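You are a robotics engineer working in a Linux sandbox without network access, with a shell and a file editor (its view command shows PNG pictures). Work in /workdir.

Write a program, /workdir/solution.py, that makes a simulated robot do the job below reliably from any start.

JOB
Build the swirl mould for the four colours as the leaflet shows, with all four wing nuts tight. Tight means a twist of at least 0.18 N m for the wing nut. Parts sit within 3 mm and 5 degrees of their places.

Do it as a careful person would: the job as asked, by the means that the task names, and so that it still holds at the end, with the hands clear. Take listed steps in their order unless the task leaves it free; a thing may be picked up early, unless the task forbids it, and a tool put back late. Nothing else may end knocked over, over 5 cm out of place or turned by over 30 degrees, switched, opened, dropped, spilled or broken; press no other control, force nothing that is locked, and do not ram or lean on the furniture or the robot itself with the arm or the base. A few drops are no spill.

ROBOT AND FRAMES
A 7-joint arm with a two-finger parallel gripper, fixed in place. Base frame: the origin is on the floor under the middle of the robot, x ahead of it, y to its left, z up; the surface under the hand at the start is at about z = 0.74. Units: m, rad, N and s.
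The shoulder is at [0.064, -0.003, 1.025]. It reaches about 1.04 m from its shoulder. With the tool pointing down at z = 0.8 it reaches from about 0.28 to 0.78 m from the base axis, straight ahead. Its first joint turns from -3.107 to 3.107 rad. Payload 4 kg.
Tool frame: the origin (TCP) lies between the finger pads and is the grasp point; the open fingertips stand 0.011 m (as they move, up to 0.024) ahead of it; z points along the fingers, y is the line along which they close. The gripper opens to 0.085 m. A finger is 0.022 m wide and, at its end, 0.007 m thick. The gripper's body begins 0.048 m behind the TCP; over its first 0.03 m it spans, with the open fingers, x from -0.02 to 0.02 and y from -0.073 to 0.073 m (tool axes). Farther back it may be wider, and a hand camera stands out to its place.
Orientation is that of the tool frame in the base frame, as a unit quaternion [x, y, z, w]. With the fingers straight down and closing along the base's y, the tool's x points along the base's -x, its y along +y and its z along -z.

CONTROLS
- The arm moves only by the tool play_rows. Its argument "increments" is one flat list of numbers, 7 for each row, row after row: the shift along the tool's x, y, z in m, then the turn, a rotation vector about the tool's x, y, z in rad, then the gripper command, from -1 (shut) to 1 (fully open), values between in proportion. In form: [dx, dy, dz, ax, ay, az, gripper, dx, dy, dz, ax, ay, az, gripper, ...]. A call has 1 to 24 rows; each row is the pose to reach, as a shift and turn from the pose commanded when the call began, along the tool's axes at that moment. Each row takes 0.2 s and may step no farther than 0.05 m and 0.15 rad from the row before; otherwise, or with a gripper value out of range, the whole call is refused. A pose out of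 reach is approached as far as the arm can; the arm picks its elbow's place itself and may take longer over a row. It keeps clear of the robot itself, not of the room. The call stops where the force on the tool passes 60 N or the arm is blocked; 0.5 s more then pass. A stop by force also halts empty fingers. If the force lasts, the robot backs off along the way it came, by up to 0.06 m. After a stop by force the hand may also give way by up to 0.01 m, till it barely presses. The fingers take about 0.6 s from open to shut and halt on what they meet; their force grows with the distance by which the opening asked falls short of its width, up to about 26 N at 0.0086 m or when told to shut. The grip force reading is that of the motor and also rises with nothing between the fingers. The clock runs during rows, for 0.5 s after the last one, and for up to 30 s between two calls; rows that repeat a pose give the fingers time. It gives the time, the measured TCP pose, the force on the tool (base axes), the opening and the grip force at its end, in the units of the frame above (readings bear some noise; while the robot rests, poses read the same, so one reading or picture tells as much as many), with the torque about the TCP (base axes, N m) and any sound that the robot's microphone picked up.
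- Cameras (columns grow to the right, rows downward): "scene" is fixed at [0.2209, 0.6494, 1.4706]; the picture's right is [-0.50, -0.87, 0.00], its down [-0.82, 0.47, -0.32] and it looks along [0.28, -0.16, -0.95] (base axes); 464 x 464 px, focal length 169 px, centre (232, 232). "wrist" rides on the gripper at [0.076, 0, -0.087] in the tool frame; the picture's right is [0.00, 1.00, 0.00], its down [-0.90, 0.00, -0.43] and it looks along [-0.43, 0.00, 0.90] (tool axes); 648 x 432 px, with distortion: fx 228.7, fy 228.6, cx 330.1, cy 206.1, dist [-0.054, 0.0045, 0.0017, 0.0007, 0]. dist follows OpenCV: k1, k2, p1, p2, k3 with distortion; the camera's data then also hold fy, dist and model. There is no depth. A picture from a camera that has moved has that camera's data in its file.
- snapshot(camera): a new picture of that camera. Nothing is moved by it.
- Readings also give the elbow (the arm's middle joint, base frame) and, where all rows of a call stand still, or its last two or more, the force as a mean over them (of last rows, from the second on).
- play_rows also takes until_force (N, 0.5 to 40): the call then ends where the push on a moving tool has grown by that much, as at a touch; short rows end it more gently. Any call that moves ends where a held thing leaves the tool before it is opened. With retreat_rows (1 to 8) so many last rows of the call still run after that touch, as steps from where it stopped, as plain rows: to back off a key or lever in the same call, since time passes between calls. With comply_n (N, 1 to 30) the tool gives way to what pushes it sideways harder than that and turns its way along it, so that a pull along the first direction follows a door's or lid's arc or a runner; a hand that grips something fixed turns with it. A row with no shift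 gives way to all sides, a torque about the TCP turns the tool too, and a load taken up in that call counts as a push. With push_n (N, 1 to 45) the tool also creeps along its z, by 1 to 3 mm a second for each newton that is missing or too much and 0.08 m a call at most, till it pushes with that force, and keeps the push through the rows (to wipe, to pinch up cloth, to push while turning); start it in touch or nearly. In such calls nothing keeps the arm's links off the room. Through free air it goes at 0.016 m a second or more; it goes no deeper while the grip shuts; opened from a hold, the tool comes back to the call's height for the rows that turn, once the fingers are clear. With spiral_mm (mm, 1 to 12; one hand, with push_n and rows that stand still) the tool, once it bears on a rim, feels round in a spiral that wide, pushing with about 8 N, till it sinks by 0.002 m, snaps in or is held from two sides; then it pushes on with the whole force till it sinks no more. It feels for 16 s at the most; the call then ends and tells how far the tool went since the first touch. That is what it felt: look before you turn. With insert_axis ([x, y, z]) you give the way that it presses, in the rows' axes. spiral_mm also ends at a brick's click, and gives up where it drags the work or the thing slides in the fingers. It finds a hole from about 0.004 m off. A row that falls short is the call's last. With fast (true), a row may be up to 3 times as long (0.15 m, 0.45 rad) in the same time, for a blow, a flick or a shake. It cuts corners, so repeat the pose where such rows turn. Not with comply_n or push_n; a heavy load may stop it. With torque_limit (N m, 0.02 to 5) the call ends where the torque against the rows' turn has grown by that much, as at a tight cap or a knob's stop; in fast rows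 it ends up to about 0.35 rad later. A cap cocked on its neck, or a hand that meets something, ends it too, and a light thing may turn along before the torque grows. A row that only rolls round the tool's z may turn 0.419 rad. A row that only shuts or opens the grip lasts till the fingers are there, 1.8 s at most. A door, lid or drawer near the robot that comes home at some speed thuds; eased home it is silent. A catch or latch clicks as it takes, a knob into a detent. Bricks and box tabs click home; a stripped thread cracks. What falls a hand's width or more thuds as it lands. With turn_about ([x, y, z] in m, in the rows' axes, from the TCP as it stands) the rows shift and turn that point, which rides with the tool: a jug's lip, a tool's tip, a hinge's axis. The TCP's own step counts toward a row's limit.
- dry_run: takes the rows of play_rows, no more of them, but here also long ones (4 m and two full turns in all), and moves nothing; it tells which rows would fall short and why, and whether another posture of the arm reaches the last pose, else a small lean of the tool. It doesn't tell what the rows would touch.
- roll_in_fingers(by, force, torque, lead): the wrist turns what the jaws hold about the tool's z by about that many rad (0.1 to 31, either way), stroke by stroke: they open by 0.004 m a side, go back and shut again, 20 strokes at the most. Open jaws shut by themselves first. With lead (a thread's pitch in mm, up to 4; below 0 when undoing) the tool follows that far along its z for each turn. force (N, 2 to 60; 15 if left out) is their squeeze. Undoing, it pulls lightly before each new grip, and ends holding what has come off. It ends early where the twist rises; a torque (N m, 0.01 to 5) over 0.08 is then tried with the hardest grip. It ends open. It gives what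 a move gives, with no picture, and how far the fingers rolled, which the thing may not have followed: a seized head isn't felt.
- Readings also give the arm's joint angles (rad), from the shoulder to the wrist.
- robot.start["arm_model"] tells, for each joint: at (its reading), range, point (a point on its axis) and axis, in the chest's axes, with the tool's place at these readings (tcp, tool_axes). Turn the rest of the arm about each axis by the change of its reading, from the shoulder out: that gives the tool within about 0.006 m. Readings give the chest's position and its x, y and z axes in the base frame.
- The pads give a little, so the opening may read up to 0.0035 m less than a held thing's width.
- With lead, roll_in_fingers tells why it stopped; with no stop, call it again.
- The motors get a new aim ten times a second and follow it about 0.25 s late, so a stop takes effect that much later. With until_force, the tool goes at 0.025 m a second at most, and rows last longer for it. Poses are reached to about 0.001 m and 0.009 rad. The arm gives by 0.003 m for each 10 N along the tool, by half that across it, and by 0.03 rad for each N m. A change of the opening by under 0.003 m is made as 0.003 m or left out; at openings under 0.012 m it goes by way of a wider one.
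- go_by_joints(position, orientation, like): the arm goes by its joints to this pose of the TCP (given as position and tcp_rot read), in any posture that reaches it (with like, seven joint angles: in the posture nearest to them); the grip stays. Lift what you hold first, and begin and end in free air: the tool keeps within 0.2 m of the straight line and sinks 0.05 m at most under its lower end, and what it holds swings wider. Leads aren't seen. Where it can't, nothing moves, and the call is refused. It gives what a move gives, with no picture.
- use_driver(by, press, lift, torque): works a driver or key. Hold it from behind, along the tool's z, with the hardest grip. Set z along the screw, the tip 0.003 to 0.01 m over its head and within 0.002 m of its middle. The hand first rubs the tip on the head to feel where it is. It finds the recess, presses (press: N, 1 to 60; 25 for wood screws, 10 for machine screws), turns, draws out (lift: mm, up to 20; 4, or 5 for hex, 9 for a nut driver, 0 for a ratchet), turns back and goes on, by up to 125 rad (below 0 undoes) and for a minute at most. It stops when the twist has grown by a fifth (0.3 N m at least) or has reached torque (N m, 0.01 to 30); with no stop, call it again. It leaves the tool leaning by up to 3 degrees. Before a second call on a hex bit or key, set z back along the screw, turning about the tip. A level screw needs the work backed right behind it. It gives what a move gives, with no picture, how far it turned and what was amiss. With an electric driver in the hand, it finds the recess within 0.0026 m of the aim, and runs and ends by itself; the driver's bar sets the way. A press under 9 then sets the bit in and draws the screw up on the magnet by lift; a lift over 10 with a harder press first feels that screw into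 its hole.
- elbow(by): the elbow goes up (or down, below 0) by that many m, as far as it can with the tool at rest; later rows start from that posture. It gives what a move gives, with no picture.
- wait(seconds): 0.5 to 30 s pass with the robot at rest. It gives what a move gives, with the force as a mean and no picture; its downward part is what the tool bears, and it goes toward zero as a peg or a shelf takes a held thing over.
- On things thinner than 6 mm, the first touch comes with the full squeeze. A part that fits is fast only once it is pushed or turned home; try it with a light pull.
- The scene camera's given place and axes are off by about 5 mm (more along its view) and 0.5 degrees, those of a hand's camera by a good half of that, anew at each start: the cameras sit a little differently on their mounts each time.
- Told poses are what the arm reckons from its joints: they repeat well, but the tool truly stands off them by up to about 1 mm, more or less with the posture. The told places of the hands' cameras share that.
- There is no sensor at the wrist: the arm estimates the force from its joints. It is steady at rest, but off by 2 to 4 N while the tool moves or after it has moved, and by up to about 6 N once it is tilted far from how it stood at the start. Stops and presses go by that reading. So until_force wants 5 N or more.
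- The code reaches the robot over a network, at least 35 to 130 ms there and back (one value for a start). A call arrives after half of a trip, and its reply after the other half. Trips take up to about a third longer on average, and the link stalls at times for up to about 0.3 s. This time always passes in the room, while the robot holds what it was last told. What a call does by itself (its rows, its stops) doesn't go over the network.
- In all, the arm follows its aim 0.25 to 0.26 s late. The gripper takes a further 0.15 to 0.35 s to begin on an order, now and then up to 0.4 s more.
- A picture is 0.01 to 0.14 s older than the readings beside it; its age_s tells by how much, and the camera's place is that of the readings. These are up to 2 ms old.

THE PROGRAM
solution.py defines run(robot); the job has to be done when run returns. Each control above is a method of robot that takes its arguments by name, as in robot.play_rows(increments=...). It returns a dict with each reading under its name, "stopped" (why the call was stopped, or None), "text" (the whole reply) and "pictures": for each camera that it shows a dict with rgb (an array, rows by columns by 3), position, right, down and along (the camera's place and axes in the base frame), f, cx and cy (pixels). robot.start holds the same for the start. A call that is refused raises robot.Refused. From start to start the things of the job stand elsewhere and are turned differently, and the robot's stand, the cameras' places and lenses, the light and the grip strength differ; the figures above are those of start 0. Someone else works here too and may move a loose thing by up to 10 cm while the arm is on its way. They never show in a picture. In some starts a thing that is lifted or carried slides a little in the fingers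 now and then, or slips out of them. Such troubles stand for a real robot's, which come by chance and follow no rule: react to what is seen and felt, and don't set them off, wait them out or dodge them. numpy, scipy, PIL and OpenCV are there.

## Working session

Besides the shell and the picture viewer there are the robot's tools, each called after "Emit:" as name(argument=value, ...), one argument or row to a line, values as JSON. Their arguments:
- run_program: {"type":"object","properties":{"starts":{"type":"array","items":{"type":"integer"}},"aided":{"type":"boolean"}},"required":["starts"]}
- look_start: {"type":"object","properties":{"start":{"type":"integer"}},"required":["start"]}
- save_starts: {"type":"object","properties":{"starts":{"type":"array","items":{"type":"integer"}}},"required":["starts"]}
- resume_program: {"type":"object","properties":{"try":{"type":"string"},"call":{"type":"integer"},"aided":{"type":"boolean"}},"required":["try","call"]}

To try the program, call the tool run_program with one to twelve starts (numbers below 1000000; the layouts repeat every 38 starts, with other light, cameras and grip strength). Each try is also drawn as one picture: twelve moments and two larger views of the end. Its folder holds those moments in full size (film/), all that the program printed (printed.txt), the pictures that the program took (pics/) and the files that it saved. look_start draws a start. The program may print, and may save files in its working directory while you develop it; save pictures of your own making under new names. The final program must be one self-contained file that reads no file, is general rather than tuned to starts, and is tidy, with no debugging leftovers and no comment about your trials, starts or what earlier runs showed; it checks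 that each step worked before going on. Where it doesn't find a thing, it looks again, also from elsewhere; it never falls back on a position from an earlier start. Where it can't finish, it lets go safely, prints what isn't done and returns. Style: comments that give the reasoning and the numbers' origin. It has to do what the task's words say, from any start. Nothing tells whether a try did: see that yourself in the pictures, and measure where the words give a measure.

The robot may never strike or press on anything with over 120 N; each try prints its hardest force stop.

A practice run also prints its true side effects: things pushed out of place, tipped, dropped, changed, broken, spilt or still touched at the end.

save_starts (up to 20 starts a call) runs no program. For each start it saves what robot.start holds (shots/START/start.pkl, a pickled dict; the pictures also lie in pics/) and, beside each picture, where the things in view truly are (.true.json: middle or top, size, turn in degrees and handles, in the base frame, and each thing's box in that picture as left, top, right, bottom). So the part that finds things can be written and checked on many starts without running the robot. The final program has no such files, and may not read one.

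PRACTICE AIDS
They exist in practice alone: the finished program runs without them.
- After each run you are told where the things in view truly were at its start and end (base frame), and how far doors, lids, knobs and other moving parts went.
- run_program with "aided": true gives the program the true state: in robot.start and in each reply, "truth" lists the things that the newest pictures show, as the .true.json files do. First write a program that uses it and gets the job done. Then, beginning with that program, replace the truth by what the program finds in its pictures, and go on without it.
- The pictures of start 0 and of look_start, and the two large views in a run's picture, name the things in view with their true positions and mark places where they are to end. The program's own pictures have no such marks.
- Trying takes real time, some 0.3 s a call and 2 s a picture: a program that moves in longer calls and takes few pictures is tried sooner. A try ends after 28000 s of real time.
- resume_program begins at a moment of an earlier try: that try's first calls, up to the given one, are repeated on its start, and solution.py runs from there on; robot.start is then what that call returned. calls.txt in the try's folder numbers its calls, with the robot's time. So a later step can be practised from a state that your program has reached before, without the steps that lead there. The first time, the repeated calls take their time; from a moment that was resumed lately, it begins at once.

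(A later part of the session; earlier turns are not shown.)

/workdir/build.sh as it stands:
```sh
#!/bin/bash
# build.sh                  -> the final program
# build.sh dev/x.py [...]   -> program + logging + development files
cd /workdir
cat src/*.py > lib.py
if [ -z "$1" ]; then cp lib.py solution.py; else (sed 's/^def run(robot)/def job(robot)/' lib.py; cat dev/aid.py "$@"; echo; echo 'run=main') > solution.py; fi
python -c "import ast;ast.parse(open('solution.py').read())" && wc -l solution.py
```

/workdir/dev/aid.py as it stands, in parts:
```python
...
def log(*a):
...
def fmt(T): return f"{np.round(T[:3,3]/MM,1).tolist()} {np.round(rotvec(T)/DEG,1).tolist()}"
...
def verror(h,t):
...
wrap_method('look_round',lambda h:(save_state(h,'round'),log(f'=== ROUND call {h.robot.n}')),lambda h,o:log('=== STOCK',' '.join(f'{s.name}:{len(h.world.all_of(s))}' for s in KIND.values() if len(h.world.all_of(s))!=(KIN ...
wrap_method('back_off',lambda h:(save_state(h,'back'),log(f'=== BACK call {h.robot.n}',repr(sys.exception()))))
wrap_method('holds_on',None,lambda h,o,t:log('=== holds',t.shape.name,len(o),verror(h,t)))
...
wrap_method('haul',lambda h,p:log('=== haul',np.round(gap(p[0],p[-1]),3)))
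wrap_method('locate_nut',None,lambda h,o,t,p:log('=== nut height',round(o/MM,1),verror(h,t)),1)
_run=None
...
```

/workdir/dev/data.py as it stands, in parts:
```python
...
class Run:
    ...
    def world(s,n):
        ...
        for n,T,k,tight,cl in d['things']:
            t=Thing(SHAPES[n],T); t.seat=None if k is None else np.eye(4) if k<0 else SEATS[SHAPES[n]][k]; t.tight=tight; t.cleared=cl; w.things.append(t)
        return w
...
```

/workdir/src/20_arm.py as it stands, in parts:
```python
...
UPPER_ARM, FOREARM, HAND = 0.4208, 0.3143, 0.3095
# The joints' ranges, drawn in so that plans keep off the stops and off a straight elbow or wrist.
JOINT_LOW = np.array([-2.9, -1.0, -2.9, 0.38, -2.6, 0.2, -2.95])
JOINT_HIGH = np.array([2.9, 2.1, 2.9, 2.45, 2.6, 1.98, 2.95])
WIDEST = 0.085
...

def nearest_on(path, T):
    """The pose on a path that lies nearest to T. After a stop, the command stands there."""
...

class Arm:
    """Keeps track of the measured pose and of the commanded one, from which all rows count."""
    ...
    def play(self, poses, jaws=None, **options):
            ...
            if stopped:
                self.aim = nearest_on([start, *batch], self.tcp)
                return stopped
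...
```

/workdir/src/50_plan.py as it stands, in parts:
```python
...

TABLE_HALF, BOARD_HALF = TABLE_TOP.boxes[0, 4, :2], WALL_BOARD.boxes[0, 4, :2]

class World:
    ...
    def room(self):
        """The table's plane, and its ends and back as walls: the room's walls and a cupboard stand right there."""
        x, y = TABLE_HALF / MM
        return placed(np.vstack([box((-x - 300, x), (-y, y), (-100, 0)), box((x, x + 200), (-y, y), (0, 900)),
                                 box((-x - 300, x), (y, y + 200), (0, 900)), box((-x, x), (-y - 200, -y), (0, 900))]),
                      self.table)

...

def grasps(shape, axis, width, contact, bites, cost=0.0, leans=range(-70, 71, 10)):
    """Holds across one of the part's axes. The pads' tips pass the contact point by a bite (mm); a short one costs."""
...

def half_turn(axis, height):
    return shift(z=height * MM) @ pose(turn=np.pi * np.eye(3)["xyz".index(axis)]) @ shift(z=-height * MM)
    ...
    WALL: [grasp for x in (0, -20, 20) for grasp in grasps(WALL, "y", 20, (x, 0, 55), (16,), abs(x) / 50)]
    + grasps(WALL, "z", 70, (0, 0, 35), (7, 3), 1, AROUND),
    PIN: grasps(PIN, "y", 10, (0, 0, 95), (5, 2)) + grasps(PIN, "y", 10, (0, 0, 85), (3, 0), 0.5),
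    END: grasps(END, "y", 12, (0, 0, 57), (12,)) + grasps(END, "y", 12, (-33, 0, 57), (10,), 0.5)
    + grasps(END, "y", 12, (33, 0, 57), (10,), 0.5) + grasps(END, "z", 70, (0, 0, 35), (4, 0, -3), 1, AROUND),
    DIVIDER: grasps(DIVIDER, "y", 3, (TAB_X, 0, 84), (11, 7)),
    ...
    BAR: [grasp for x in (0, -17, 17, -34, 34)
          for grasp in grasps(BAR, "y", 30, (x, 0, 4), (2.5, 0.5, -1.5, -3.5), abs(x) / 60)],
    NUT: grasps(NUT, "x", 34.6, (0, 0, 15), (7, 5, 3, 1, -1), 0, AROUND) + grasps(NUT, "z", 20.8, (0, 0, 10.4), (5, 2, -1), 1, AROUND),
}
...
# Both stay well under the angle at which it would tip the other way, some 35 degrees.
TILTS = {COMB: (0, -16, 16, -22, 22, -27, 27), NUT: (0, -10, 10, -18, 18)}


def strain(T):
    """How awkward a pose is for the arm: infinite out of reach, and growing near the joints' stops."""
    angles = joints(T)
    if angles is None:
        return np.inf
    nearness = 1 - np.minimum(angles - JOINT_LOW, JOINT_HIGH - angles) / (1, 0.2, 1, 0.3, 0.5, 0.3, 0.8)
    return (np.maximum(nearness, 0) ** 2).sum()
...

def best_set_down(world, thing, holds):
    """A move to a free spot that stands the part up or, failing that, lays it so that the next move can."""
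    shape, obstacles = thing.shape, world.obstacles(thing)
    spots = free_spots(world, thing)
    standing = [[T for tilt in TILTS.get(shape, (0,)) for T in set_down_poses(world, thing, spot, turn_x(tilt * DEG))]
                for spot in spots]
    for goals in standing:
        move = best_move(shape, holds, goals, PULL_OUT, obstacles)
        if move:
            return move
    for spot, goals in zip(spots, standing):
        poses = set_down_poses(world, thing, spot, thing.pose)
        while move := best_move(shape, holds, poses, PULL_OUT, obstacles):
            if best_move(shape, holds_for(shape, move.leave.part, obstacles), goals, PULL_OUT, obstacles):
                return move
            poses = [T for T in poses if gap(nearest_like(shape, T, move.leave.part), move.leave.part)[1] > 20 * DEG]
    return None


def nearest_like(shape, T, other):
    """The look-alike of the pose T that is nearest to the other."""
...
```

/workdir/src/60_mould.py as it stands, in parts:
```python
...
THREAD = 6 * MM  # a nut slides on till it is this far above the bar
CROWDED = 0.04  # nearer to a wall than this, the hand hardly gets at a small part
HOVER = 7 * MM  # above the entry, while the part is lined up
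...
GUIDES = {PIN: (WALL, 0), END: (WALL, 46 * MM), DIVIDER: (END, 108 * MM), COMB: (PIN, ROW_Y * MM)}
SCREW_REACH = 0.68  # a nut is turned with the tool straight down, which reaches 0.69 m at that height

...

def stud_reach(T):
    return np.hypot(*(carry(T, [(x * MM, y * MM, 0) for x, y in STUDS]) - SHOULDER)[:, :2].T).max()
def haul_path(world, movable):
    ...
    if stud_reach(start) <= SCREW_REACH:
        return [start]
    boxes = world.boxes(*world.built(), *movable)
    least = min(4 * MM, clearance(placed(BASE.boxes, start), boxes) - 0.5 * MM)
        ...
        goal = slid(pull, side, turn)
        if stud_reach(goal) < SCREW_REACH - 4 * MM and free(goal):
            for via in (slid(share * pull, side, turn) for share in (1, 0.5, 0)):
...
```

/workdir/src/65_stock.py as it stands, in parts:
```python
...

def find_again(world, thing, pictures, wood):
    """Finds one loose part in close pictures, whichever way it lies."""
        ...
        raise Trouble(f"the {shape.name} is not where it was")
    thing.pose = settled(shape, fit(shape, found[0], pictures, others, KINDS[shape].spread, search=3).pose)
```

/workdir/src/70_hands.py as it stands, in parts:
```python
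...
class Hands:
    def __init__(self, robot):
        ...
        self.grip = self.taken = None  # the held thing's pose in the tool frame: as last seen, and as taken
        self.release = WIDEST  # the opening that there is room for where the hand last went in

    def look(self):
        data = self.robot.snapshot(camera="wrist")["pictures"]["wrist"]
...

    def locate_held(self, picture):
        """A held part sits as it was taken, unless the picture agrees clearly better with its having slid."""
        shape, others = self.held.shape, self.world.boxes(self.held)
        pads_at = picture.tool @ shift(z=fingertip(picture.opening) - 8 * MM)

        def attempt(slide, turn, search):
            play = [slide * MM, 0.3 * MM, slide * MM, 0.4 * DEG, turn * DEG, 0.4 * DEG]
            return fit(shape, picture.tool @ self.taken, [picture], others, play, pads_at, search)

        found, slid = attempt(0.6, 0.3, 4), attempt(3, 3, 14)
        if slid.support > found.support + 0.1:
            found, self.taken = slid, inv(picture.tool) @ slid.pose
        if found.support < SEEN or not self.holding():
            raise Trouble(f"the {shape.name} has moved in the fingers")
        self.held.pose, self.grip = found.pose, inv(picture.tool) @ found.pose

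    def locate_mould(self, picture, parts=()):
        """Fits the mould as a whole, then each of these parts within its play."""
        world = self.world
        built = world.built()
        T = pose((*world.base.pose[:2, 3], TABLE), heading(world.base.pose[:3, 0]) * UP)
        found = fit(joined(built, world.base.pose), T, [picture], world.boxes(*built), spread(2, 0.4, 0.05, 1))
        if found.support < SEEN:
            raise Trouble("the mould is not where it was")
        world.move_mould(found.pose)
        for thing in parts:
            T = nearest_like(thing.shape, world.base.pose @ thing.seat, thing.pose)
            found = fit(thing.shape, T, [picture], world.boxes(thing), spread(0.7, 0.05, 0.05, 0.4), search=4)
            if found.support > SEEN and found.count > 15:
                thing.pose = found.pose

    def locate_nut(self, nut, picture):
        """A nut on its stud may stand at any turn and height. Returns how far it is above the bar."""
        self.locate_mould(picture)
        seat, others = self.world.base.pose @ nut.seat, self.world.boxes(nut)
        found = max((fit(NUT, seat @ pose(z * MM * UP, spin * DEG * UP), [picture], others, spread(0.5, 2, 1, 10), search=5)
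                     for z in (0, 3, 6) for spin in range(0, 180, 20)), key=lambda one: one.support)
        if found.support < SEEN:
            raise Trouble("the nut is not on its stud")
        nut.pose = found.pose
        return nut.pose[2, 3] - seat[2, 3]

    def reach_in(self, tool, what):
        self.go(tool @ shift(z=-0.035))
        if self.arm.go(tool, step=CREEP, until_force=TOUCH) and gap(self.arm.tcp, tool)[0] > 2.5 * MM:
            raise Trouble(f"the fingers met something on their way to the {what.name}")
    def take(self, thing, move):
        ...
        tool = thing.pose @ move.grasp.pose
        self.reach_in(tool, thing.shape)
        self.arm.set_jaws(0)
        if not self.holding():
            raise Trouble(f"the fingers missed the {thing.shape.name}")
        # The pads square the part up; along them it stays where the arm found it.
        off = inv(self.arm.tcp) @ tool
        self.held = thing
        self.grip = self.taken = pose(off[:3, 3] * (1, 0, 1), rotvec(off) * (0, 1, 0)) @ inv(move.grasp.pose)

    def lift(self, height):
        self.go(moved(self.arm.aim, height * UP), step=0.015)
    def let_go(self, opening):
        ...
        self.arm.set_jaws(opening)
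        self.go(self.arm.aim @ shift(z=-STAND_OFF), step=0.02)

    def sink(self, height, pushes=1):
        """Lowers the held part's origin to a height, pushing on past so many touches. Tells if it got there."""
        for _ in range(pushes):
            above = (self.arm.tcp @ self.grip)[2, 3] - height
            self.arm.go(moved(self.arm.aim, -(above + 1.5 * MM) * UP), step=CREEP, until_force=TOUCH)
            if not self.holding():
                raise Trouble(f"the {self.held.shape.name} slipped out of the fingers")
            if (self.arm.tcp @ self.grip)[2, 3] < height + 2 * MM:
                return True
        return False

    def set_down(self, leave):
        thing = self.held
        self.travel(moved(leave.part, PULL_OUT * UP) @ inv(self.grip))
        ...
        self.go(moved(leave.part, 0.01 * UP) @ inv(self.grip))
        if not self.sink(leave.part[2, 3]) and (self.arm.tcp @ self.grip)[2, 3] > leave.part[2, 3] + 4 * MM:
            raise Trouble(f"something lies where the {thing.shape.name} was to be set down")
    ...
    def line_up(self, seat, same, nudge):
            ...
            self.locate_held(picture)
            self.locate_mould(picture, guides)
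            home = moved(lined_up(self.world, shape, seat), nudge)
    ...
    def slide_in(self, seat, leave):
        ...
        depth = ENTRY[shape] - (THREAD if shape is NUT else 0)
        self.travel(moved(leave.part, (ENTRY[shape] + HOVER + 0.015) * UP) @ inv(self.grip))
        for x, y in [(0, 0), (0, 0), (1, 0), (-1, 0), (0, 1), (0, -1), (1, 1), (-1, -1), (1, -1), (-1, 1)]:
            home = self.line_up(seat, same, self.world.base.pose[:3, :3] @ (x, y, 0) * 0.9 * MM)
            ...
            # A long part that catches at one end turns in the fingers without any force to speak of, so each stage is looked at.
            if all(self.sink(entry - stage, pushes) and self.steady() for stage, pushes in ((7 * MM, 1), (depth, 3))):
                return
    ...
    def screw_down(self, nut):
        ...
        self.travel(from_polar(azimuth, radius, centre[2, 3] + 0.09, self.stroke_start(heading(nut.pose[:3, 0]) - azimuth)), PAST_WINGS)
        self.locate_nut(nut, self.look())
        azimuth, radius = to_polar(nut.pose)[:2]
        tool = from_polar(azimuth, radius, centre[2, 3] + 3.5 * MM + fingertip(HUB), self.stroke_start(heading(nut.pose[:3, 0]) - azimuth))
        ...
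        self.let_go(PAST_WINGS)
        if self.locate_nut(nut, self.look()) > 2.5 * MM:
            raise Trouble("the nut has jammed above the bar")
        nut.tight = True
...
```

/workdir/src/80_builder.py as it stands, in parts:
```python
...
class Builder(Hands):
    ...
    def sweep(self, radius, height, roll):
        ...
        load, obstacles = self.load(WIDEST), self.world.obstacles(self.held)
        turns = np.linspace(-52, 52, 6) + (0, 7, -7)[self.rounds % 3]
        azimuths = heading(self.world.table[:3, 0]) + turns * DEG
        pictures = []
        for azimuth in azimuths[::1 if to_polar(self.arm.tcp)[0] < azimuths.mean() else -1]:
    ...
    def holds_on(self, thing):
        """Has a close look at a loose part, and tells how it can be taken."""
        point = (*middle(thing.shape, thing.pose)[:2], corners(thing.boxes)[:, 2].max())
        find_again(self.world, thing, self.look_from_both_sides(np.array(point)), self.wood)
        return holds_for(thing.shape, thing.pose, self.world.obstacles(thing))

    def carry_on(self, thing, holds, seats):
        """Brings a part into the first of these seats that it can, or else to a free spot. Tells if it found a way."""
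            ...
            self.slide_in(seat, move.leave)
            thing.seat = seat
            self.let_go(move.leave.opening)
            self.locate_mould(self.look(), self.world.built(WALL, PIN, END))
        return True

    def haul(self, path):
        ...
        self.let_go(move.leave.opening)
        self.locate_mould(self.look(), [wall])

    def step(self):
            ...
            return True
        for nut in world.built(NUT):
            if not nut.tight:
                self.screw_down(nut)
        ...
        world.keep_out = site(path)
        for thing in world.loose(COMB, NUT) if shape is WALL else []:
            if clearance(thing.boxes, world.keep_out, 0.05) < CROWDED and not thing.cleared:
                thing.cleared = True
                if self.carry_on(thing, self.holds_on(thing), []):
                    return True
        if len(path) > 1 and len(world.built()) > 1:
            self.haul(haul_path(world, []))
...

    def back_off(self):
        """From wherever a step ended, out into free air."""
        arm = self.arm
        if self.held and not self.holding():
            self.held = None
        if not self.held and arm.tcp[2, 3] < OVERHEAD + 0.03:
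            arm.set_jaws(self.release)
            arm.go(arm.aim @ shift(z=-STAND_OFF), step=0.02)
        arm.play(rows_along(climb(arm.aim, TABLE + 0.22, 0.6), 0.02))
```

```bash
cd /workdir/dev; cat > tmp.py <<'E'
from data import *
r=Run('022_start39')
for k in (14,16,17,18,19):
    print(k,[(t['centre'],t['tilt'],t['yaw']) for t in r.truth[k] if t['name']=='wing nut'])
p=r.pic(16); f=[f for f in r.fits if f['ks']==[16]][0]
tool=moved(p.tool,np.array([0.3513,0.4924,0.7673])-p.tool[:3,3])
print(inv(tool)@f['out'],fingertip(0.0346))
im=r.show(16,4); c=(p.project(f['out'][:3,3])*4).astype(int)
cv2.imwrite('/tmp/a.png',im[c[1]-250:c[1]+250,c[0]-400:c[0]+400,::-1])
E
OMP_NUM_THREADS=1 python tmp.py; cat ../runs/022_start39/printed.txt | head -20; ls ../runs/022_start39
```

```text
14 [([0.393, 0.229, 0.747], 90, 34.0), ([0.351, 0.492, 0.747], 90, 133.0), ([0.345, 0.299, 0.747], 90, -20.0)]
16 [([0.393, 0.229, 0.747], 90, 34.0), ([0.351, 0.492, 0.747], 90, 133.0)]
17 [([0.275, 0.445, 0.746], 117, 111.0)]
18 [([0.275, 0.445, 0.746], 117, 111.0), ([0.345, 0.299, 0.747], 90, -20.0)]
19 [([0.393, 0.229, 0.747], 90, 34.0), ([0.275, 0.445, 0.746], 117, 111.0), ([0.345, 0.299, 0.747], 90, -20.0)]
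[[ 0.007  0.175  0.985 -0.015]
 [-1.    -0.004  0.008 -0.   ]
 [ 0.005 -0.985  0.175  0.018]
 [ 0.     0.     0.     1.   ]] 0.023217759188376805
Looking again, since the fingers missed the nut.
Looking again, since the arm did not get where it should (it fell short).
Looking again, since the fingers missed the bar.
Looking again, since no bar is found that can be taken.
Looking again, since no bar is found that can be taken.
Looking again, since no bar is found that can be taken.
Looking again, since no bar is found that can be taken.
Looking again, since no bar is found that can be taken.
Looking again, since the mould is not in sight.
Looking again, since the mould is not in sight.
calls.txt
film
film.png
fits.pkl
log.txt
pics
printed.txt
solution.py
```

View /tmp/a.png

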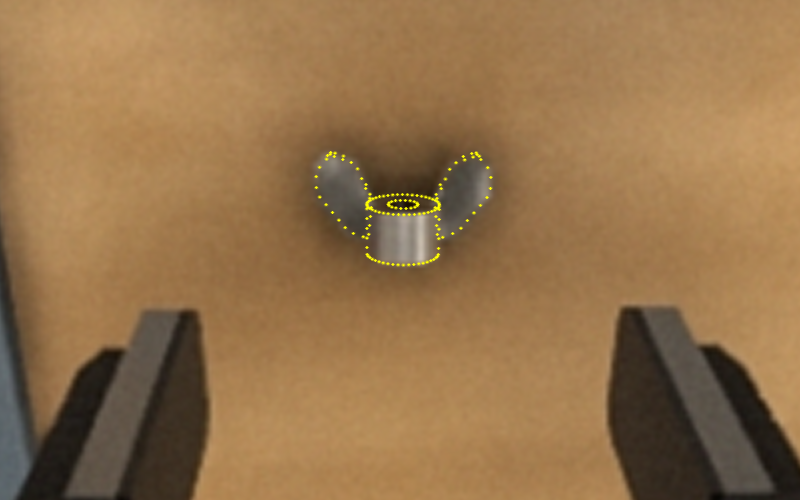

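```bash
cd /workdir/dev; cat > tmp.py <<'E'
from data import *
from collections import Counter
c=Counter(); odd=[]
for i in range(38):
    w=true_world(i); th=things(i)
    import os
    if os.path.exists(f'/workdir/data/s{i}.pkl'): th=load(i)[1]
    for s,T,t in th:
        c[s.name,int(round(t['tilt']/5)*5)]+=1
        if s not in(NUT,LEAFLET) and t['tilt']>3: odd.append((i,s.name,t['tilt']))
print(sorted(c.items())); print(odd)
E
OMP_NUM_THREADS=1 python tmp.py; cat sim.py
```

```text
[(('bar', 0), 76), (('base', 0), 38), (('comb', 0), 34), (('comb', 5), 1), (('comb', 10), 1), (('comb', 90), 2), (('divider', 0), 114), (('divider board', 0), 19), (('end', 0), 76), (('leaflet', 0), 18), (('nut', 0), 19), (('nut', 80), 1), (('nut', 90), 109), (('nut', 95), 1), (('nut', 105), 1), (('nut', 115), 2), (('nut', 130), 2), (('pin', 0), 72), (('wall', 0), 61), (('wall', 5), 13), (('wall', 10), 1), (('wall', 90), 1), (('wall board', 0), 22)]
[(0, 'wall', 6), (2, 'wall', 7), (8, 'wall', 8), (10, 'comb', 90), (11, 'wall', 90), (14, 'wall', 7), (28, 'comb', 11), (30, 'wall', 5), (35, 'wall', 4), (35, 'comb', 90), (36, 'wall', 4), (36, 'comb', 7)]
from data import *
import time
def lean(T): return np.degrees(np.arccos(np.clip(-T[2,2],-1,1)))
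def one(i):
    w=true_world(i); out=[]; t0=time.time(); at=[from_polar(heading(w.table[:3,0]),0.5,1.05,0)]
    def do(t,m,tag):
        ob=w.obstacles(t); A=m.take.part@m.grasp.pose; B=m.leave.part@m.grasp.pose
        r1=route(at[0],A@shift(z=-STAND_OFF),hand(m.take.opening),w.obstacles())
        rise=PULL_OUT if tag else ENTRY[t.shape]+HOVER
        r2=route(moved(A,PULL_OUT*UP),moved(B,rise*UP),np.vstack([hand(m.grasp.width),placed(t.shape.boxes,inv(m.grasp.pose))]),ob)
        at[0]=B@shift(z=-STAND_OFF); t.pose=m.leave.part
        if tag or lean(A)>1 or not(r1 and r2): out.append(f"{t.shape.name[0]}{tag}{lean(A):.0f}/{lean(B):.0f}"+('' if r1 else '!R1')+('' if r2 else '!R2'))
    H=lambda t:holds_for(t.shape,t.pose,w.obstacles(t))
    def stage(t):
        hs=H(t); m=best_set_down(w,t,hs)
        if not m: out.append(t.shape.name+f'!NOSTAGE{len(hs)}'); return False
        do(t,m,'s')
        if t.pose[2,2]>0.85: t.pose=resting(t.shape,pose(t.pose[:3,3],(0,0,heading(t.pose[:3,0]))),w.ground(t.pose[None,:3,3],0))
        return True
    for shape in SEATS:
        tries=0
        while w.loose(shape) and open_seats(w,shape) and tries<12:
            if w.built(WALL) and stud_reach(w.base.pose)>SCREW_REACH:
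                mov=w.loose(NUT)+w.loose(COMB); path=haul_path(w,mov)
                if path is None: out.append('!NOHAUL'); return out,w
                w.keep_out=np.vstack([placed(BASE.boxes[:1],T) for T in path])
                for t in mov:
                    if clearance(t.boxes,w.keep_out)<0.004: stage(t)
                d=gap(w.base.pose,path[-1]); out.append(f'H{d[0]*1000:.0f},{d[1]/DEG:.0f}'); w.move_mould(path[-1]); w.keep_out=NO_BOXES
            opts=[(o,t) for t in w.loose(shape) if (o:=best_fitting(w,t,H(t)))]
            if opts:
                (m,seat),t=min(opts,key=lambda o:o[0][0].cost); do(t,m,''); t.seat=seat
            else:
                tries+=1
                if not any(stage(t) for t in w.loose(shape)): break
        if w.loose(shape): out.append('!LEFT_'+shape.name); return out,w
    out.append(f'{time.time()-t0:.0f}s')
    return out,w
if __name__=='__main__':
    from multiprocessing import Pool
    L=[int(a) for a in sys.argv[1:]] or range(38)
    def f(i): return ' '.join(one(i)[0])
    with Pool(2) as p:
        for i,o in zip(L,p.imap(f,L)): print(i,o,flush=True)
```

```bash
cd /workdir/dev; cat > tmp.py <<'E'
from sub import *
sub('src/20_arm.py','''# The joints' ranges, drawn in so that plans keep off the stops and off a straight elbow or wrist.
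''','''# The joints' ranges, drawn in so that plans keep off the stops and off a straight elbow or wrist.
# The first joint ends early on the left, where the robot's own mast stands.
''','JOINT_HIGH = np.array([2.9,','JOINT_HIGH = np.array([1.7,')
cut('src/20_arm.py','def nearest_on(','class Arm','''def stop_on(path, T):
    """Where the command stands after a stop at the measured pose T: on the path, and as far along it as T."""
    legs = [(between(A, B, share), B[:3, 3] - A[:3, 3]) for A, B in zip(path, path[1:])
            for share in spaced(0, 1, 0.25 * MM / max(gap(A, B)[0], 0.05 * gap(A, B)[1], MM))]
    P, way = min(legs, key=lambda leg: np.linalg.norm(leg[0][:3, 3] - T[:3, 3]) + 0.05 * np.abs(leg[0] - T)[:3, :3].max())
    return moved(P, unit(way) * (unit(way) @ (T[:3, 3] - P[:3, 3])))


''')
sub('src/20_arm.py','nearest_on([start','stop_on([start')
sub('src/50_plan.py','''        """The table's plane, and its ends and back as walls: the room's walls and a cupboard stand right there."""''',
'''        """The table's plane, its ends and back as walls (the room's walls and a cupboard stand there), and the robot."""''',
'''        return placed(np.vstack([box((-x - 300, x), (-y, y), (-100, 0)), box((x, x + 200), (-y, y), (0, 900)),
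                                 box((-x - 300, x), (y, y + 200), (0, 900)), box((-x, x), (-y - 200, -y), (0, 900))]),
                      self.table)''','''        around = np.vstack([box((-x - 300, x), (-y, y), (-100, 0)), box((x, x + 200), (-y, y), (0, 900)),
                            box((-x - 300, x), (y, y + 200), (0, 900)), box((-x, x), (-y - 200, -y), (0, 900))])
        return np.vstack([placed(around, self.table), ROBOT])''',
'''TABLE_HALF, BOARD_HALF =''','''ROBOT = np.vstack([box((-100, -15), (125, 210), (700, 1600)), box((-10, 130), (-70, 70), (700, 1100))])  # mast, column
TABLE_HALF, BOARD_HALF =''',
'/ (1, 0.2, 1, 0.3, 0.5, 0.3, 0.8)','/ (0.2, 0.2, 1, 0.3, 0.5, 0.3, 0.8)')
cut('src/50_plan.py','def grasps(','def half_turn','''def grasps(shape, axis, width, contact, bites, cost=0.0, leans=range(-70, 71, 10), aside=(0,)):
    """Holds across one of the part's axes.

    The pads' tips pass the contact point by a bite, and it lies aside of their middle (both in mm). A hold has
    to keep 3 mm of pad on the part, for what the arm may be off; a short bite costs.
    """
    half, tip = width / 2, fingertip(width * MM) / MM
    sure = box((-8, 8), (half - 1, half + 1), (tip - 34, tip - 3))
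    found = []
    for lean, bite, off, flip in itertools.product(leans, bites, aside, (0, np.pi)):
        T = (pose(np.array(contact) * MM) @ ACROSS[axis] @ turn_y(np.pi - lean * DEG)
             @ shift(off * MM, 0, (bite - tip) * MM) @ turn_z(flip))
        if clearance(placed(sure, T), shape.boxes) < 0 < clearance(placed(hand((width + 1) * MM), T), shape.boxes):
            found.append(Grasp(T, width * MM, cost + 0.7 * (bites[0] - bite) / (bites[0] - bites[-1] + 2) + abs(off) / 50))
    return found


''')
sub('src/50_plan.py','(2.5, 0.5, -1.5, -3.5)','(2.5, 0.5, -1.5)',
'''    NUT: grasps(NUT, "x", 34.6, (0, 0, 15), (7, 5, 3, 1, -1), 0, AROUND) + grasps(NUT, "z", 20.8, (0, 0, 10.4), (5, 2, -1), 1, AROUND),''',
'''    NUT: grasps(NUT, "x", 34.6, (0, 0, 15), (6, 4.5, 3), 0, AROUND, (0, -6, 6)) + grasps(NUT, "z", 20.8, (0, 0, 10.4), (5, 2), 1, AROUND),''')
sub('src/65_stock.py','''    thing.pose = settled(shape, fit(shape, found[0], pictures, others, KINDS[shape].spread, search=3).pose)
''','''    T = settled(shape, fit(shape, found[0], pictures, others, KINDS[shape].spread, search=3).pose)
    thing.pose = right_way_round(shape, T, pictures, others)
''')
E
python tmp.py; grep -n "def find_mould" -A14 ../src/65_stock.py | head -5; python - <<'E'
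import json
for i in (0,5,11,20):
    d=json.load(open(f'/workdir/shots/{i}/pics/000_scene.json')); print({k:d[k] for k in d if k in('position',)})
E
```

```text
36:def find_mould(survey, world):
37-    """Finds the base, or the mould as far as it is built."""
38-    built = world.built()
39-    shape = joined(built, world.base.pose) if len(built) > 1 else BASE
40-    found = find(survey, shape, KINDS[BASE], world.boxes(*built), [thing.pose for thing in world.all_of(BASE)])
{'position': [0.2209, 0.6494, 1.4706]}
{'position': [0.4013, 0.4989, 1.3109]}
{'position': [0.2215, -0.4969, 1.3131]}
{'position': [0.2207, -0.4968, 1.3126]}
```

```bash
cd /workdir/dev; cat > tmp.py <<'E'
from sub import *
sub('src/50_plan.py','grasps(WALL, "z", 70, (0, 0, 35), (7, 3), 1, AROUND)','grasps(WALL, "z", 70, (0, 0, 35), (7, 4, 1), 1, AROUND)',
'(4, 0, -3), 1, AROUND','(4, 0, -2, -4), 1, AROUND',
'''TILTS = {COMB: (0, -16, 16, -22, 22, -27, 27), NUT: (0, -10, 10, -18, 18)}
''','''TILTS = {COMB: (0, -16, 16, -22, 22, -27, 27), NUT: (0, -10, 10, -18, 18)}
# Where one move can't stand a part up, it rests so in between. A flat wall or end can only be taken
# by its edges, one of which it has to stand on; stood on its short side, it can be taken by its faces.
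RESTS = {WALL: [turn_y(np.pi / 2), turn_x(np.pi / 2)], END: [turn_y(np.pi / 2), turn_x(np.pi / 2)],
         PIN: [turn_x(np.pi / 2)], COMB: [turn_x(np.pi / 2), turn_x(np.pi)], NUT: [turn_x(np.pi / 2)], BAR: []}
''')
cut('src/50_plan.py','def best_set_down(','def nearest_like','''def best_set_down(world, thing, holds):
    """A move to a free spot that stands the part up or, failing that, rests it so that the next move can."""
    shape, obstacles = thing.shape, world.obstacles(thing)
    spots = free_spots(world, thing)
    standing = [[T for tilt in TILTS.get(shape, (0,)) for T in set_down_poses(world, thing, spot, turn_x(tilt * DEG))]
                for spot in spots]
    for goals in standing:
        move = best_move(shape, holds, goals, PULL_OUT, obstacles)
        if move:
            return move
    for rest, (spot, goals) in itertools.product(RESTS[shape], zip(spots, standing)):
        poses = set_down_poses(world, thing, spot, rest)
        while move := best_move(shape, holds, poses, PULL_OUT, obstacles):
            if best_move(shape, holds_for(shape, move.leave.part, obstacles), goals, PULL_OUT, obstacles):
                return move
            poses = [T for T in poses if gap(nearest_like(shape, T, move.leave.part), move.leave.part)[1] > 20 * DEG]
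    return None


''')
sub('src/60_mould.py','''def stud_reach(T):''','''def crowded(world, thing):
    """Whether a small part lies in the mould's way, or so near that its walls would keep the hand from it."""
    def ease(*more):
        holds = holds_for(thing.shape, thing.pose, np.vstack([world.obstacles(thing), *more]))
        return min((hold.grasp.cost + hold.take.cost for hold in holds), default=np.inf)

    room = clearance(thing.boxes, world.keep_out, 0.1)
    return room < (CROWDED if abs(thing.pose[2, 2]) < 0.7 else 0.01) or room < 0.1 and ease(world.keep_out) > ease() + 0.6


def stud_reach(T):''',
'CROWDED = 0.04  # nearer to a wall than this, the hand hardly gets at a small part','CROWDED = 0.04  # nearer to a wall than this, the hand can\'t lean enough to stand a lying part up',
'''        return [start]
''','''        return [start]
''',
'stud_reach(goal) < SCREW_REACH - 4 * MM','stud_reach(goal) < SCREW_REACH - 0.012')
sub('src/60_mould.py','SCREW_REACH = 0.68 ','SCREW_REACH = 0.683 ')

cut('src/70_hands.py','    def locate_held(','    def reach_in(','''    def locate_held(self, picture):
        """A held part sits as it was taken, unless the picture agrees better with its having slid."""
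        shape, others = self.held.shape, self.world.boxes(self.held)
        pads_at = picture.tool @ shift(z=fingertip(picture.opening) - 8 * MM)

        def attempt(slide, turn, search):
            play = [slide * MM, 0.3 * MM, slide * MM, 0.4 * DEG, turn * DEG, 0.4 * DEG]
            return fit(shape, picture.tool @ self.taken, [picture], others, play, pads_at, search)

        found, slid = attempt(0.6, 0.3, 4), attempt(3, 3, 14)
        if slid.support > found.support + (0.03 if farthest(shape, found.pose, slid.pose) > 1.5 * MM else 0.1):
            found, self.taken = slid, inv(picture.tool) @ slid.pose
        if found.support < SEEN or not self.holding():
            raise Trouble(f"the {shape.name} has moved in the fingers")
        self.held.pose, self.grip = found.pose, inv(picture.tool) @ found.pose

    def locate_mould(self, pictures, parts=()):
        """Fits the mould as a whole, which may have been nudged, then each of these parts within its play."""
        world = self.world
        built = world.built()
        whole, others = joined(built, world.base.pose), world.boxes(*built)
        T = pose((*world.base.pose[:2, 3], TABLE), heading(world.base.pose[:3, 0]) * UP)
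        found = fit(whole, T, pictures, others, spread(2, 0.4, 0.05, 1))
        nudged = fit(whole, T, pictures, others, spread(7, 0.4, 0.05, 3), search=24)
        found = nudged if nudged.support > found.support + 0.03 else found
        if found.support < SEEN:
            raise Trouble("the mould is not where it was")
        world.move_mould(found.pose)
        for thing in parts:
            found = fit_seated(world, thing, pictures)
            if found.support > SEEN and found.count > 15:
                thing.pose = found.pose

    def confirm(self, thing, pictures):
        """Sees to it that a part is in its seat. If it doesn't show there, it no longer counts as built in."""
        self.locate_mould(pictures, self.world.built(WALL, PIN, END))
        found = fit_seated(self.world, thing, pictures)
        if found.support < SEEN:
            self.world.things.remove(thing)
            self.doubt = thing.shape, thing.seat
            raise Trouble(f"the {thing.shape.name} does not show in its seat")
        thing.pose = found.pose

''')
sub('src/65_stock.py','def find_again(','''def fit_seated(world, thing, pictures):
    """Fits a part within the play of its seat. A nut on its stud may stand at any turn and height."""
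    seat, others = world.base.pose @ thing.seat, world.boxes(thing)
    if thing.shape is not NUT:
        return fit(thing.shape, nearest_like(thing.shape, seat, thing.pose), pictures, others, spread(0.7, 0.05, 0.05, 0.4), search=4)
    return max((fit(NUT, seat @ pose(z * MM * UP, spin * DEG * UP), pictures, others, spread(0.5, 2, 1, 10), search=5)
                for z in (0, 3, 6) for spin in range(0, 180, 20)), key=lambda one: one.support)


def find_again(''')
sub('src/70_hands.py','''        self.release = WIDEST  # the opening that there is room for where the hand last went in
''','''        self.release = WIDEST  # the opening that there is room for where the hand last went in
        self.doubt = None  # a shape and a seat, while it isn't known whether the part went in
''','''        self.reach_in(tool, thing.shape)
        self.arm.set_jaws(0)
''','''        self.reach_in(tool, thing.shape)
        above = carry(tool, hand_corners(move.grasp.width))[:, 2].min() - (self.world.ground(tool[None, :3, 3], 0) or TABLE)
        if above < 2.5 * MM:
            # The hand's height is uncertain by much of so low a hold, so the nearly shut fingers feel for the ground.
            self.arm.set_jaws(move.grasp.width + 7 * MM)
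            advance = fingertip(move.grasp.width) - fingertip(self.arm.opening)
            self.arm.go(moved(tool, -(above + advance + 4 * MM) * UP), step=CREEP / 2, until_force=TOUCH)
            self.arm.go(moved(self.arm.tcp, advance * -tool[2, 2] * UP))
        self.arm.set_jaws(0)
''','self.locate_mould(picture, guides)','self.locate_mould([picture], guides)',
'''        self.travel(moved(leave.part, (ENTRY[shape] + HOVER + 0.015) * UP) @ inv(self.grip))
''','''        self.doubt = shape, seat
        self.travel(moved(leave.part, (ENTRY[shape] + HOVER + 0.015) * UP) @ inv(self.grip))
''','''        self.locate_nut(nut, self.look())
        azimuth''','''        self.confirm(nut, [self.look()])
        azimuth''','''        if self.locate_nut(nut, self.look()) > 2.5 * MM:
''','''        self.confirm(nut, [self.look()])
        if nut.pose[2, 3] > centre[2, 3] + 2.5 * MM:
''')
cut('src/70_hands.py','    def sink(','    def set_down(','''    def sink(self, height, pushes=1):
        """Lowers the held part's origin to a height, pushing on past so many touches. Returns how far it stays above."""
        for _ in range(pushes):
            above = (self.arm.tcp @ self.grip)[2, 3] - height
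            self.arm.go(moved(self.arm.aim, -(above + 1.5 * MM) * UP), step=CREEP, until_force=TOUCH)
            if not self.holding():
                raise Trouble(f"the {self.held.shape.name} slipped out of the fingers")
            above = (self.arm.tcp @ self.grip)[2, 3] - height
            if above < 2 * MM:
                break
        return above

''')
sub('src/70_hands.py','''        if not self.sink(leave.part[2, 3]) and (self.arm.tcp @ self.grip)[2, 3] > leave.part[2, 3] + 4 * MM:''','''        if self.sink(leave.part[2, 3]) > 4 * MM:''',
'''            if all(self.sink(entry - stage, pushes) and self.steady() for stage, pushes in ((7 * MM, 1), (depth, 3))):''',
'''            if all(self.sink(entry - stage, pushes) < 3.5 * MM and self.steady() for stage, pushes in ((7 * MM, 1), (depth, 3))):''')
sub('src/80_builder.py','''            thing.seat = seat
            self.let_go(move.leave.opening)
            self.locate_mould(self.look(), self.world.built(WALL, PIN, END))
''','''            thing.seat, self.doubt = seat, None
            self.let_go(move.leave.opening)
            self.confirm(thing, [self.look()])
''','self.locate_mould(self.look(), [wall])','self.locate_mould([self.look()], [wall])',
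'''        azimuths = heading(self.world.table[:3, 0]) + turns * DEG
''','''        azimuths = np.minimum(heading(self.world.table[:3, 0]) + turns * DEG, JOINT_HIGH[0] - 6 * DEG)
''','(0, 7, -7)[self.rounds % 3]','(-7, 0, 7)[self.rounds % 3]',
'''        point = (*middle(thing.shape, thing.pose)[:2], corners(thing.boxes)[:, 2].max())
''','''        point = (*middle(thing.shape, thing.pose)[:2], min(corners(thing.boxes)[:, 2].max(), OVERHEAD))
''','''        for thing in world.loose(COMB, NUT) if shape is WALL else []:
            if clearance(thing.boxes, world.keep_out, 0.05) < CROWDED and not thing.cleared:
                thing.cleared = True
                if self.carry_on(thing, self.holds_on(thing), []):
                    return True
''','''        for thing in world.loose(COMB, BAR, NUT) if shape is WALL else []:
            if not thing.cleared:
                thing.cleared = True
                if crowded(world, thing) and self.carry_on(thing, self.holds_on(thing), []):
                    return True
''','''        for nut in world.built(NUT):
''','''        if self.doubt:
            self.look_into_seat(*self.doubt)
            return True
        for nut in world.built(NUT):
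''','''    def carry_on(''','''    def look_into_seat(self, shape, seat):
        """A part that was lost over its seat may have dropped in."""
        world, self.doubt = self.world, None
        thing = Thing(shape, world.base.pose @ seat, seat)
        pictures = self.look_from_both_sides(np.array([*thing.pose[:2, 3], corners(thing.boxes)[:, 2].max()]))
        twins = [other for other in world.loose(shape) if clearance(other.boxes, thing.boxes) < 0]
        world.things = [other for other in world.things if other not in twins]
        self.locate_mould(pictures)
        found = fit_seated(world, thing, pictures)
        thing.pose = found.pose
        world.things += [thing] if found.support > SEEN + 0.1 else twins

    def carry_on(''')
open('/workdir/src/90_run.py','w').write('''
# Troubles come by chance, and most are over after one more look. So many in a row with no part built in are not.
MOST_TROUBLES = 8
MOST_STEPS = 200


def run(robot):
    builder = Builder(robot)
    troubles, lost = 0, True
    for _ in range(MOST_STEPS):
        try:
            done = builder.progress()
            if lost:
                builder.back_off()
                builder.look_round()
                lost = False
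            if not builder.step():
                break
            if builder.progress() > done:
                troubles = 0
        except Trouble as trouble:
            troubles, lost = troubles + 1, True
            if troubles == MOST_TROUBLES:
                print(f"Giving up, since {trouble}.")
                break
            print(f"Looking again, since {trouble}.")
    builder.finish()
''')
cut('src/80_builder.py','    def back_off(',None,'''    def back_off(self):
        """From wherever a step ended, out into free air."""
        arm = self.arm
        if self.held and not self.holding():
            self.held = None
        if not self.held and self.among_things:
            arm.set_jaws(self.release)
            arm.go(arm.aim @ shift(z=-STAND_OFF), step=0.02)
            self.among_things = False
        rows = climb(arm.aim, TABLE + 0.22, 0.6)
        if gap(rows[0], rows[-1])[0] > MM:
            arm.play(rows_along(rows, 0.02))

    def progress(self):
        return sum(1 + thing.tight for thing in self.world.built()) if self.world else 0

    def finish(self):
        """Puts down what is still held, clears the hand, and tells what isn't done."""
        try:
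            self.back_off()
            if self.held:
                self.put_down()
                self.back_off()
        except Trouble as trouble:
            print(f"The hand may not be clear: {trouble}.")
        left = [f"{count} {shape.name}(s) to put in" for shape in SEATS
                if (count := len(open_seats(self.world, shape) if self.world else SEATS[shape]))]
        left += ["a nut to tighten" for nut in (self.world.built(NUT) if self.world else []) if not nut.tight]
        print("Not done: " + ", ".join(left) + "." if left else "The mould is built and its four nuts are tight.")

    def put_down(self):
        """The last resort for a held part: down on the freest spot, the way it hangs."""
        spots = free_spots(self.world, self.held)
        if not spots:
            raise Trouble(f"there is no room for the {self.held.shape.name}")
        azimuth, radius = to_polar(pose(spots[0]))[:2]
        self.travel(from_polar(azimuth, radius, *to_polar(self.arm.aim)[2:]))
        self.arm.go(at_height(self.arm.aim, TABLE), step=CREEP, until_force=TOUCH)
        self.let_go(self.release)

''')
sub('src/70_hands.py','''        self.doubt = None  # a''','''        self.among_things = False  # whether the fingers may be round something
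        self.doubt = None  # a''','''        self.go(tool @ shift(z=-0.035))
''','''        self.among_things = True
        self.go(tool @ shift(z=-0.035))
''','''        self.go(self.arm.aim @ shift(z=-STAND_OFF), step=0.02)

''','''        self.go(self.arm.aim @ shift(z=-STAND_OFF), step=0.02)
        self.among_things = False

''')
sub('src/80_builder.py','''        if self.held and not self.holding():
            self.held = None
''','''        if self.held and not self.holding():
            self.held, self.among_things = None, arm.tcp[2, 3] < OVERHEAD
''')
sub('dev/aid.py',"wrap_method('locate_nut',None,lambda h,o,t,p:log('=== nut height',round(o/MM,1),verror(h,t)),1)",
"""_fs=fit_seated
def fit_seated(w,t,p):
    QUIET[0]+=t.shape is NUT
    f=_fs(w,t,p); QUIET[0]-=t.shape is NUT
    if t.shape is NUT: log(f'=== nut s={f.support:.2f} n={f.count}',fmt(inv(w.base.pose@t.seat)@f.pose))
    return f
wrap_method('look_into_seat',None,lambda h,o,s,seat:log('=== into seat',s.name,len(h.world.built(s))))
_Trouble=Trouble.__init__
def _ti(s,*a): _Trouble(s,*a); log('=== TROUBLE',*a)
Trouble.__init__=_ti
""",",repr(sys.exception()))))",")))")
sub('dev/aid.py',"t.tight=tight; t.cleared=cl; w.things.append(t)","t.tight=tight; t.cleared=cl; w.things.append(t)")
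E
python tmp.py; cat > sim.py <<'E'
# the real Builder.step with the hands faked
from data import *
import time
def lean(T): return np.degrees(np.arccos(np.clip(-T[2,2],-1,1)))
class Fake(Builder):
    def __init__(s,w):
        s.world=w; s.held=s.doubt=None; s.out=[]; s.at=from_polar(heading(w.table[:3,0]),0.5,1.05,0)
    def look(s): return None
    def confirm(s,*a): pass
    def holds_on(s,t): return holds_for(t.shape,t.pose,s.world.obstacles(t))
    def take(s,t,m):
        t.pose=m.take.part; A=t.pose@m.grasp.pose; s.m=m; s.held=t
        s.r1=route(s.at,A@shift(z=-STAND_OFF),hand(m.take.opening),s.world.obstacles()); s.at=A
    def lift(s,h): s.at=moved(s.at,h*UP)
    def put(s,leave,rise,tag):
        t,m=s.held,s.m; B=leave.part@m.grasp.pose
        r2=route(s.at,moved(B,rise*UP),np.vstack([hand(m.grasp.width),placed(t.shape.boxes,inv(m.grasp.pose))]),s.world.obstacles(t))
        if tag or lean(s.at)>11 or not(s.r1 and r2): s.out.append(f"{t.shape.name[0]}{tag}{lean(s.at):.0f}/{lean(B):.0f}"+('' if s.r1 else '!R1')+('' if r2 else '!R2'))
        s.at=B@shift(z=-STAND_OFF); t.pose=leave.part; s.held=None
        if tag and t.pose[2,2]>0.85: t.pose=resting(t.shape,pose(t.pose[:3,3],(0,0,heading(t.pose[:3,0]))),corners(t.boxes)[:,2].min())
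    def set_down(s,leave): s.put(leave,PULL_OUT,'s' if abs(leave.part[2,2])>0.85 else 'R')
    def slide_in(s,seat,leave): s.put(leave,ENTRY[s.held.shape]+HOVER+0.015,'')
    def let_go(s,o): pass
    def screw_down(s,n): n.tight=True
    def haul(s,path):
        d=gap(path[0],path[-1]); s.out.append(f'H{d[0]*1000:.0f},{d[1]/DEG:.0f}'); s.world.move_mould(path[-1])
def play(w,n=45):
    f=Fake(w); t0=time.time()
    try:
        for _ in range(n):
            if not f.step(): break
        else: f.out.append('!LOOP')
    except Trouble as e: f.out.append(f'!{e} [{len(w.loose(due(w)))}]')
    return ' '.join(f.out)+f' {time.time()-t0:.0f}s'
def one(i): return play(true_world(i))
if __name__=='__main__':
    from multiprocessing import Pool
    L=[int(a) for a in sys.argv[1:]] or range(38)
    with Pool(2) as p:
        for i,o in zip(L,p.imap(one,L)): print(i,o,flush=True)
E
cd ..; ./build.sh dev/quick.py; cd dev; OMP_NUM_THREADS=1 timeout 570 python sim.py
```

```text
2037 solution.py
0 bs0/0 ns30/42 H35,3 ns30/42 ns30/42 ns10/62 15s
1 cs0/16 bs0/0 nR10/10 H75,0 w20/20 ns30/42 ns30/42 ns10/62 ns10/62 19s
2 cs10/19 ns40/32 ns30/42 !no nut is found that can be taken [1] 13s
3 bs20/20 H15,4 b20/20 nR20/20 ns10/62 nR0/0 ns10/62 ns40/32 nR10/10 ns20/52 18s
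4 H55,4 ns30/42 ns30/42 nR0/0 ns10/62 15s
5 bs0/0 ns10/62 H115,4 w40/40 d20/20 ns20/52!R2 nR0/0 ns30/42 ns30/42 17s
6 ns30/42 H47,4 w20/20 d20/20 nR20/20 ns20/52 ns20/52 15s
7 cs0/0 bs0/0 nR0/0 H65,6 w20/20 d20/20 ns30/42 ns40/32 ns10/62 18s
8 bs0/0 H75,7 w20/20 ns30/42 ns20/52 ns40/32 ns50/30 16s
9 bs0/0 nR0/0 ns30/42 ns30/42 ns40/32 13s
10 bs10/10 ns10/62 cs10/63!R2 c0/0!R1 ns20/52 nR10/10 ns10/62 14s
11 cs0/0 ns30/42 H75,0 !no wall is found that can be taken [1] 6s
12 d20/20 nR0/0 ns40/32 ns30/42 nR20/20 ns40/32 ns20/52 17s
13 nR0/0 c20/20 ns30/42 ns40/32 ns30/42 ns40/32 17s
14 nR10/10 H105,48 d20/20 ns30/42 ns30/42 !no nut is found that can be taken [1] 19s
15 cs0/0 bs0/0 ns30/42 ns40/32 H76,0 w20/20 !no nut is found that can be taken [0] 11s
16 cs0/16 bs10/10 w20/20 nR10/10 ns40/32 !no nut is found that can be taken [0] 7s
17 H36,2 d30/30 ns20/52 ns10/62 nR10/10 ns10/62 !no nut is found that can be taken [1] 20s
18 bs0/0 ns20/52 ns40/32 ns40/32 13s
19 cs0/16 H29,8 d30/30 ns40/32 ns40/32 ns40/32 13s
20 bs0/0 w20/20 ns10/62 !no nut is found that can be taken [1] 8s
21 cs0/0 bs0/0 !no pin is found that can be taken [0] 2s
22 nR0/0 nR0/0 ns40/32 nR10/10 ns20/52 ns40/32!R1 17s
23 H5,1 d20/20 ns20/52 nR10/10 ns40/32 nR0/0 ns40/32 !no nut is found that can be taken [0] 13s
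24 bs0/0 ns10/62 ns40/32 !no nut is found that can be taken [0] 8s
25 bs0/0 nR0/0 ns10/62 ns40/32 !no nut is found that can be taken [0] 11s
26 bs0/0 H75,2 ns30/42 ns40/32 ns30/42 !no nut is found that can be taken [0] 13s
27 ns40/32 ns40/32 !no nut is found that can be taken [0] 10s
28 nR20/20 ns40/32 ns30/42 ns30/42 nR30/30 ns30/42 18s
29 bs10/10 !no comb is found that can be taken [1] 5s
30 bs0/0 H14,11 !no bar is found that can be taken [1] 6s
31 cs10/10 H65,7 w20/20 d20/20 d30/30 nR0/0 ns30/42 nR0/0 ns10/62 ns10/62 nR20/20 ns30/42 21s
32 H6,4 d20/20 ns40/32 ns20/52 ns40/32 !no nut is found that can be taken [0] 11s
33 d20/20 ns40/32 ns30/42 !no nut is found that can be taken [1] 13s
34 cs0/0 H65,13 d20/20 ns30/42 nR40/40 ns10/62 !no nut is found that can be taken [0] 13s
35 ns40/32 H24,0 cs0/63!R2 c0/0!R1 ns30/42 !no nut is found that can be taken [1] 14s
36 cs0/0 bs0/0 H35,3 !no pin is found that can be taken [0] 3s
37 cs10/10 nR20/20 ns20/52 ns40/32 !no nut is found that can be taken [0] 10s
```

```bash
cd /workdir/dev; cat > tmp.py <<'E'
from sim import *
def f(i):
    w=true_world(i); o=play(w); t=w.loose(due(w))[0]
    hs=holds_for(t.shape,t.pose,w.obstacles(t))
    near=sorted((round(clearance(t.boxes,x.boxes,0.1)*1000),x.shape.name) for x in w.things if x is not t)[:3]
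    im=topview([(x.shape,x.pose) for x in w.things],[(t.boxes,(255,0,255)),(w.room[1:4],(80,80,80))],sc=320,x0=-0.1,y0=-0.35 if w.table[1,3]>0.2 else -0.62,n=1.25)
    return (i,t.shape.name,np.round(to_polar(pose(t.pose[:3,3]))[:3],3),round(np.degrees(np.arccos(t.pose[2,2]))),len(hs),near),im
from multiprocessing import Pool
with Pool(2) as p: R=p.map(f,[2,11,14,17,20,29,30,33,35])
for r,_ in R: print(r)
ims=[im for _,im in R]
cv2.imwrite('/tmp/a.png',np.vstack([np.hstack(ims[k:k+3]) for k in (0,3,6)])[:,:,::-1])
E
OMP_NUM_THREADS=1 python tmp.py
```

```text
(2, 'nut', array([-0.192,  0.51 ,  0.747]), 90, 0, [(-2, 'divider board'), (100, 'bar'), (100, 'bar')])
(11, 'wall', array([1.475, 0.742, 0.75 ]), 90, 0, [(9, 'wall board'), (100, 'bar'), (100, 'bar')])
(14, 'nut', array([0.135, 0.692, 0.747]), 90, 0, [(0, 'divider board'), (100, 'bar'), (100, 'bar')])
(17, 'nut', array([-0.093,  0.544,  0.747]), 90, 0, [(-2, 'divider board'), (100, 'bar'), (100, 'bar')])
(20, 'nut', array([-0.17 ,  0.489,  0.747]), 90, 0, [(4, 'divider board'), (100, 'bar'), (100, 'bar')])
(29, 'comb', array([0.953, 0.711, 0.74 ]), 0, 0, [(19, 'base'), (23, 'wall'), (32, 'wall board')])
(30, 'bar', array([0.805, 0.5  , 0.74 ]), 0, 0, [(14, 'nut'), (15, 'base'), (19, 'wall')])
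(33, 'nut', array([-0.031,  0.439,  0.75 ]), 90, 0, [(-1, 'divider board'), (100, 'bar'), (100, 'bar')])
(35, 'nut', array([0.217, 0.399, 0.749]), 90, 0, [(0, 'divider board'), (100, 'bar'), (100, 'bar')])
```

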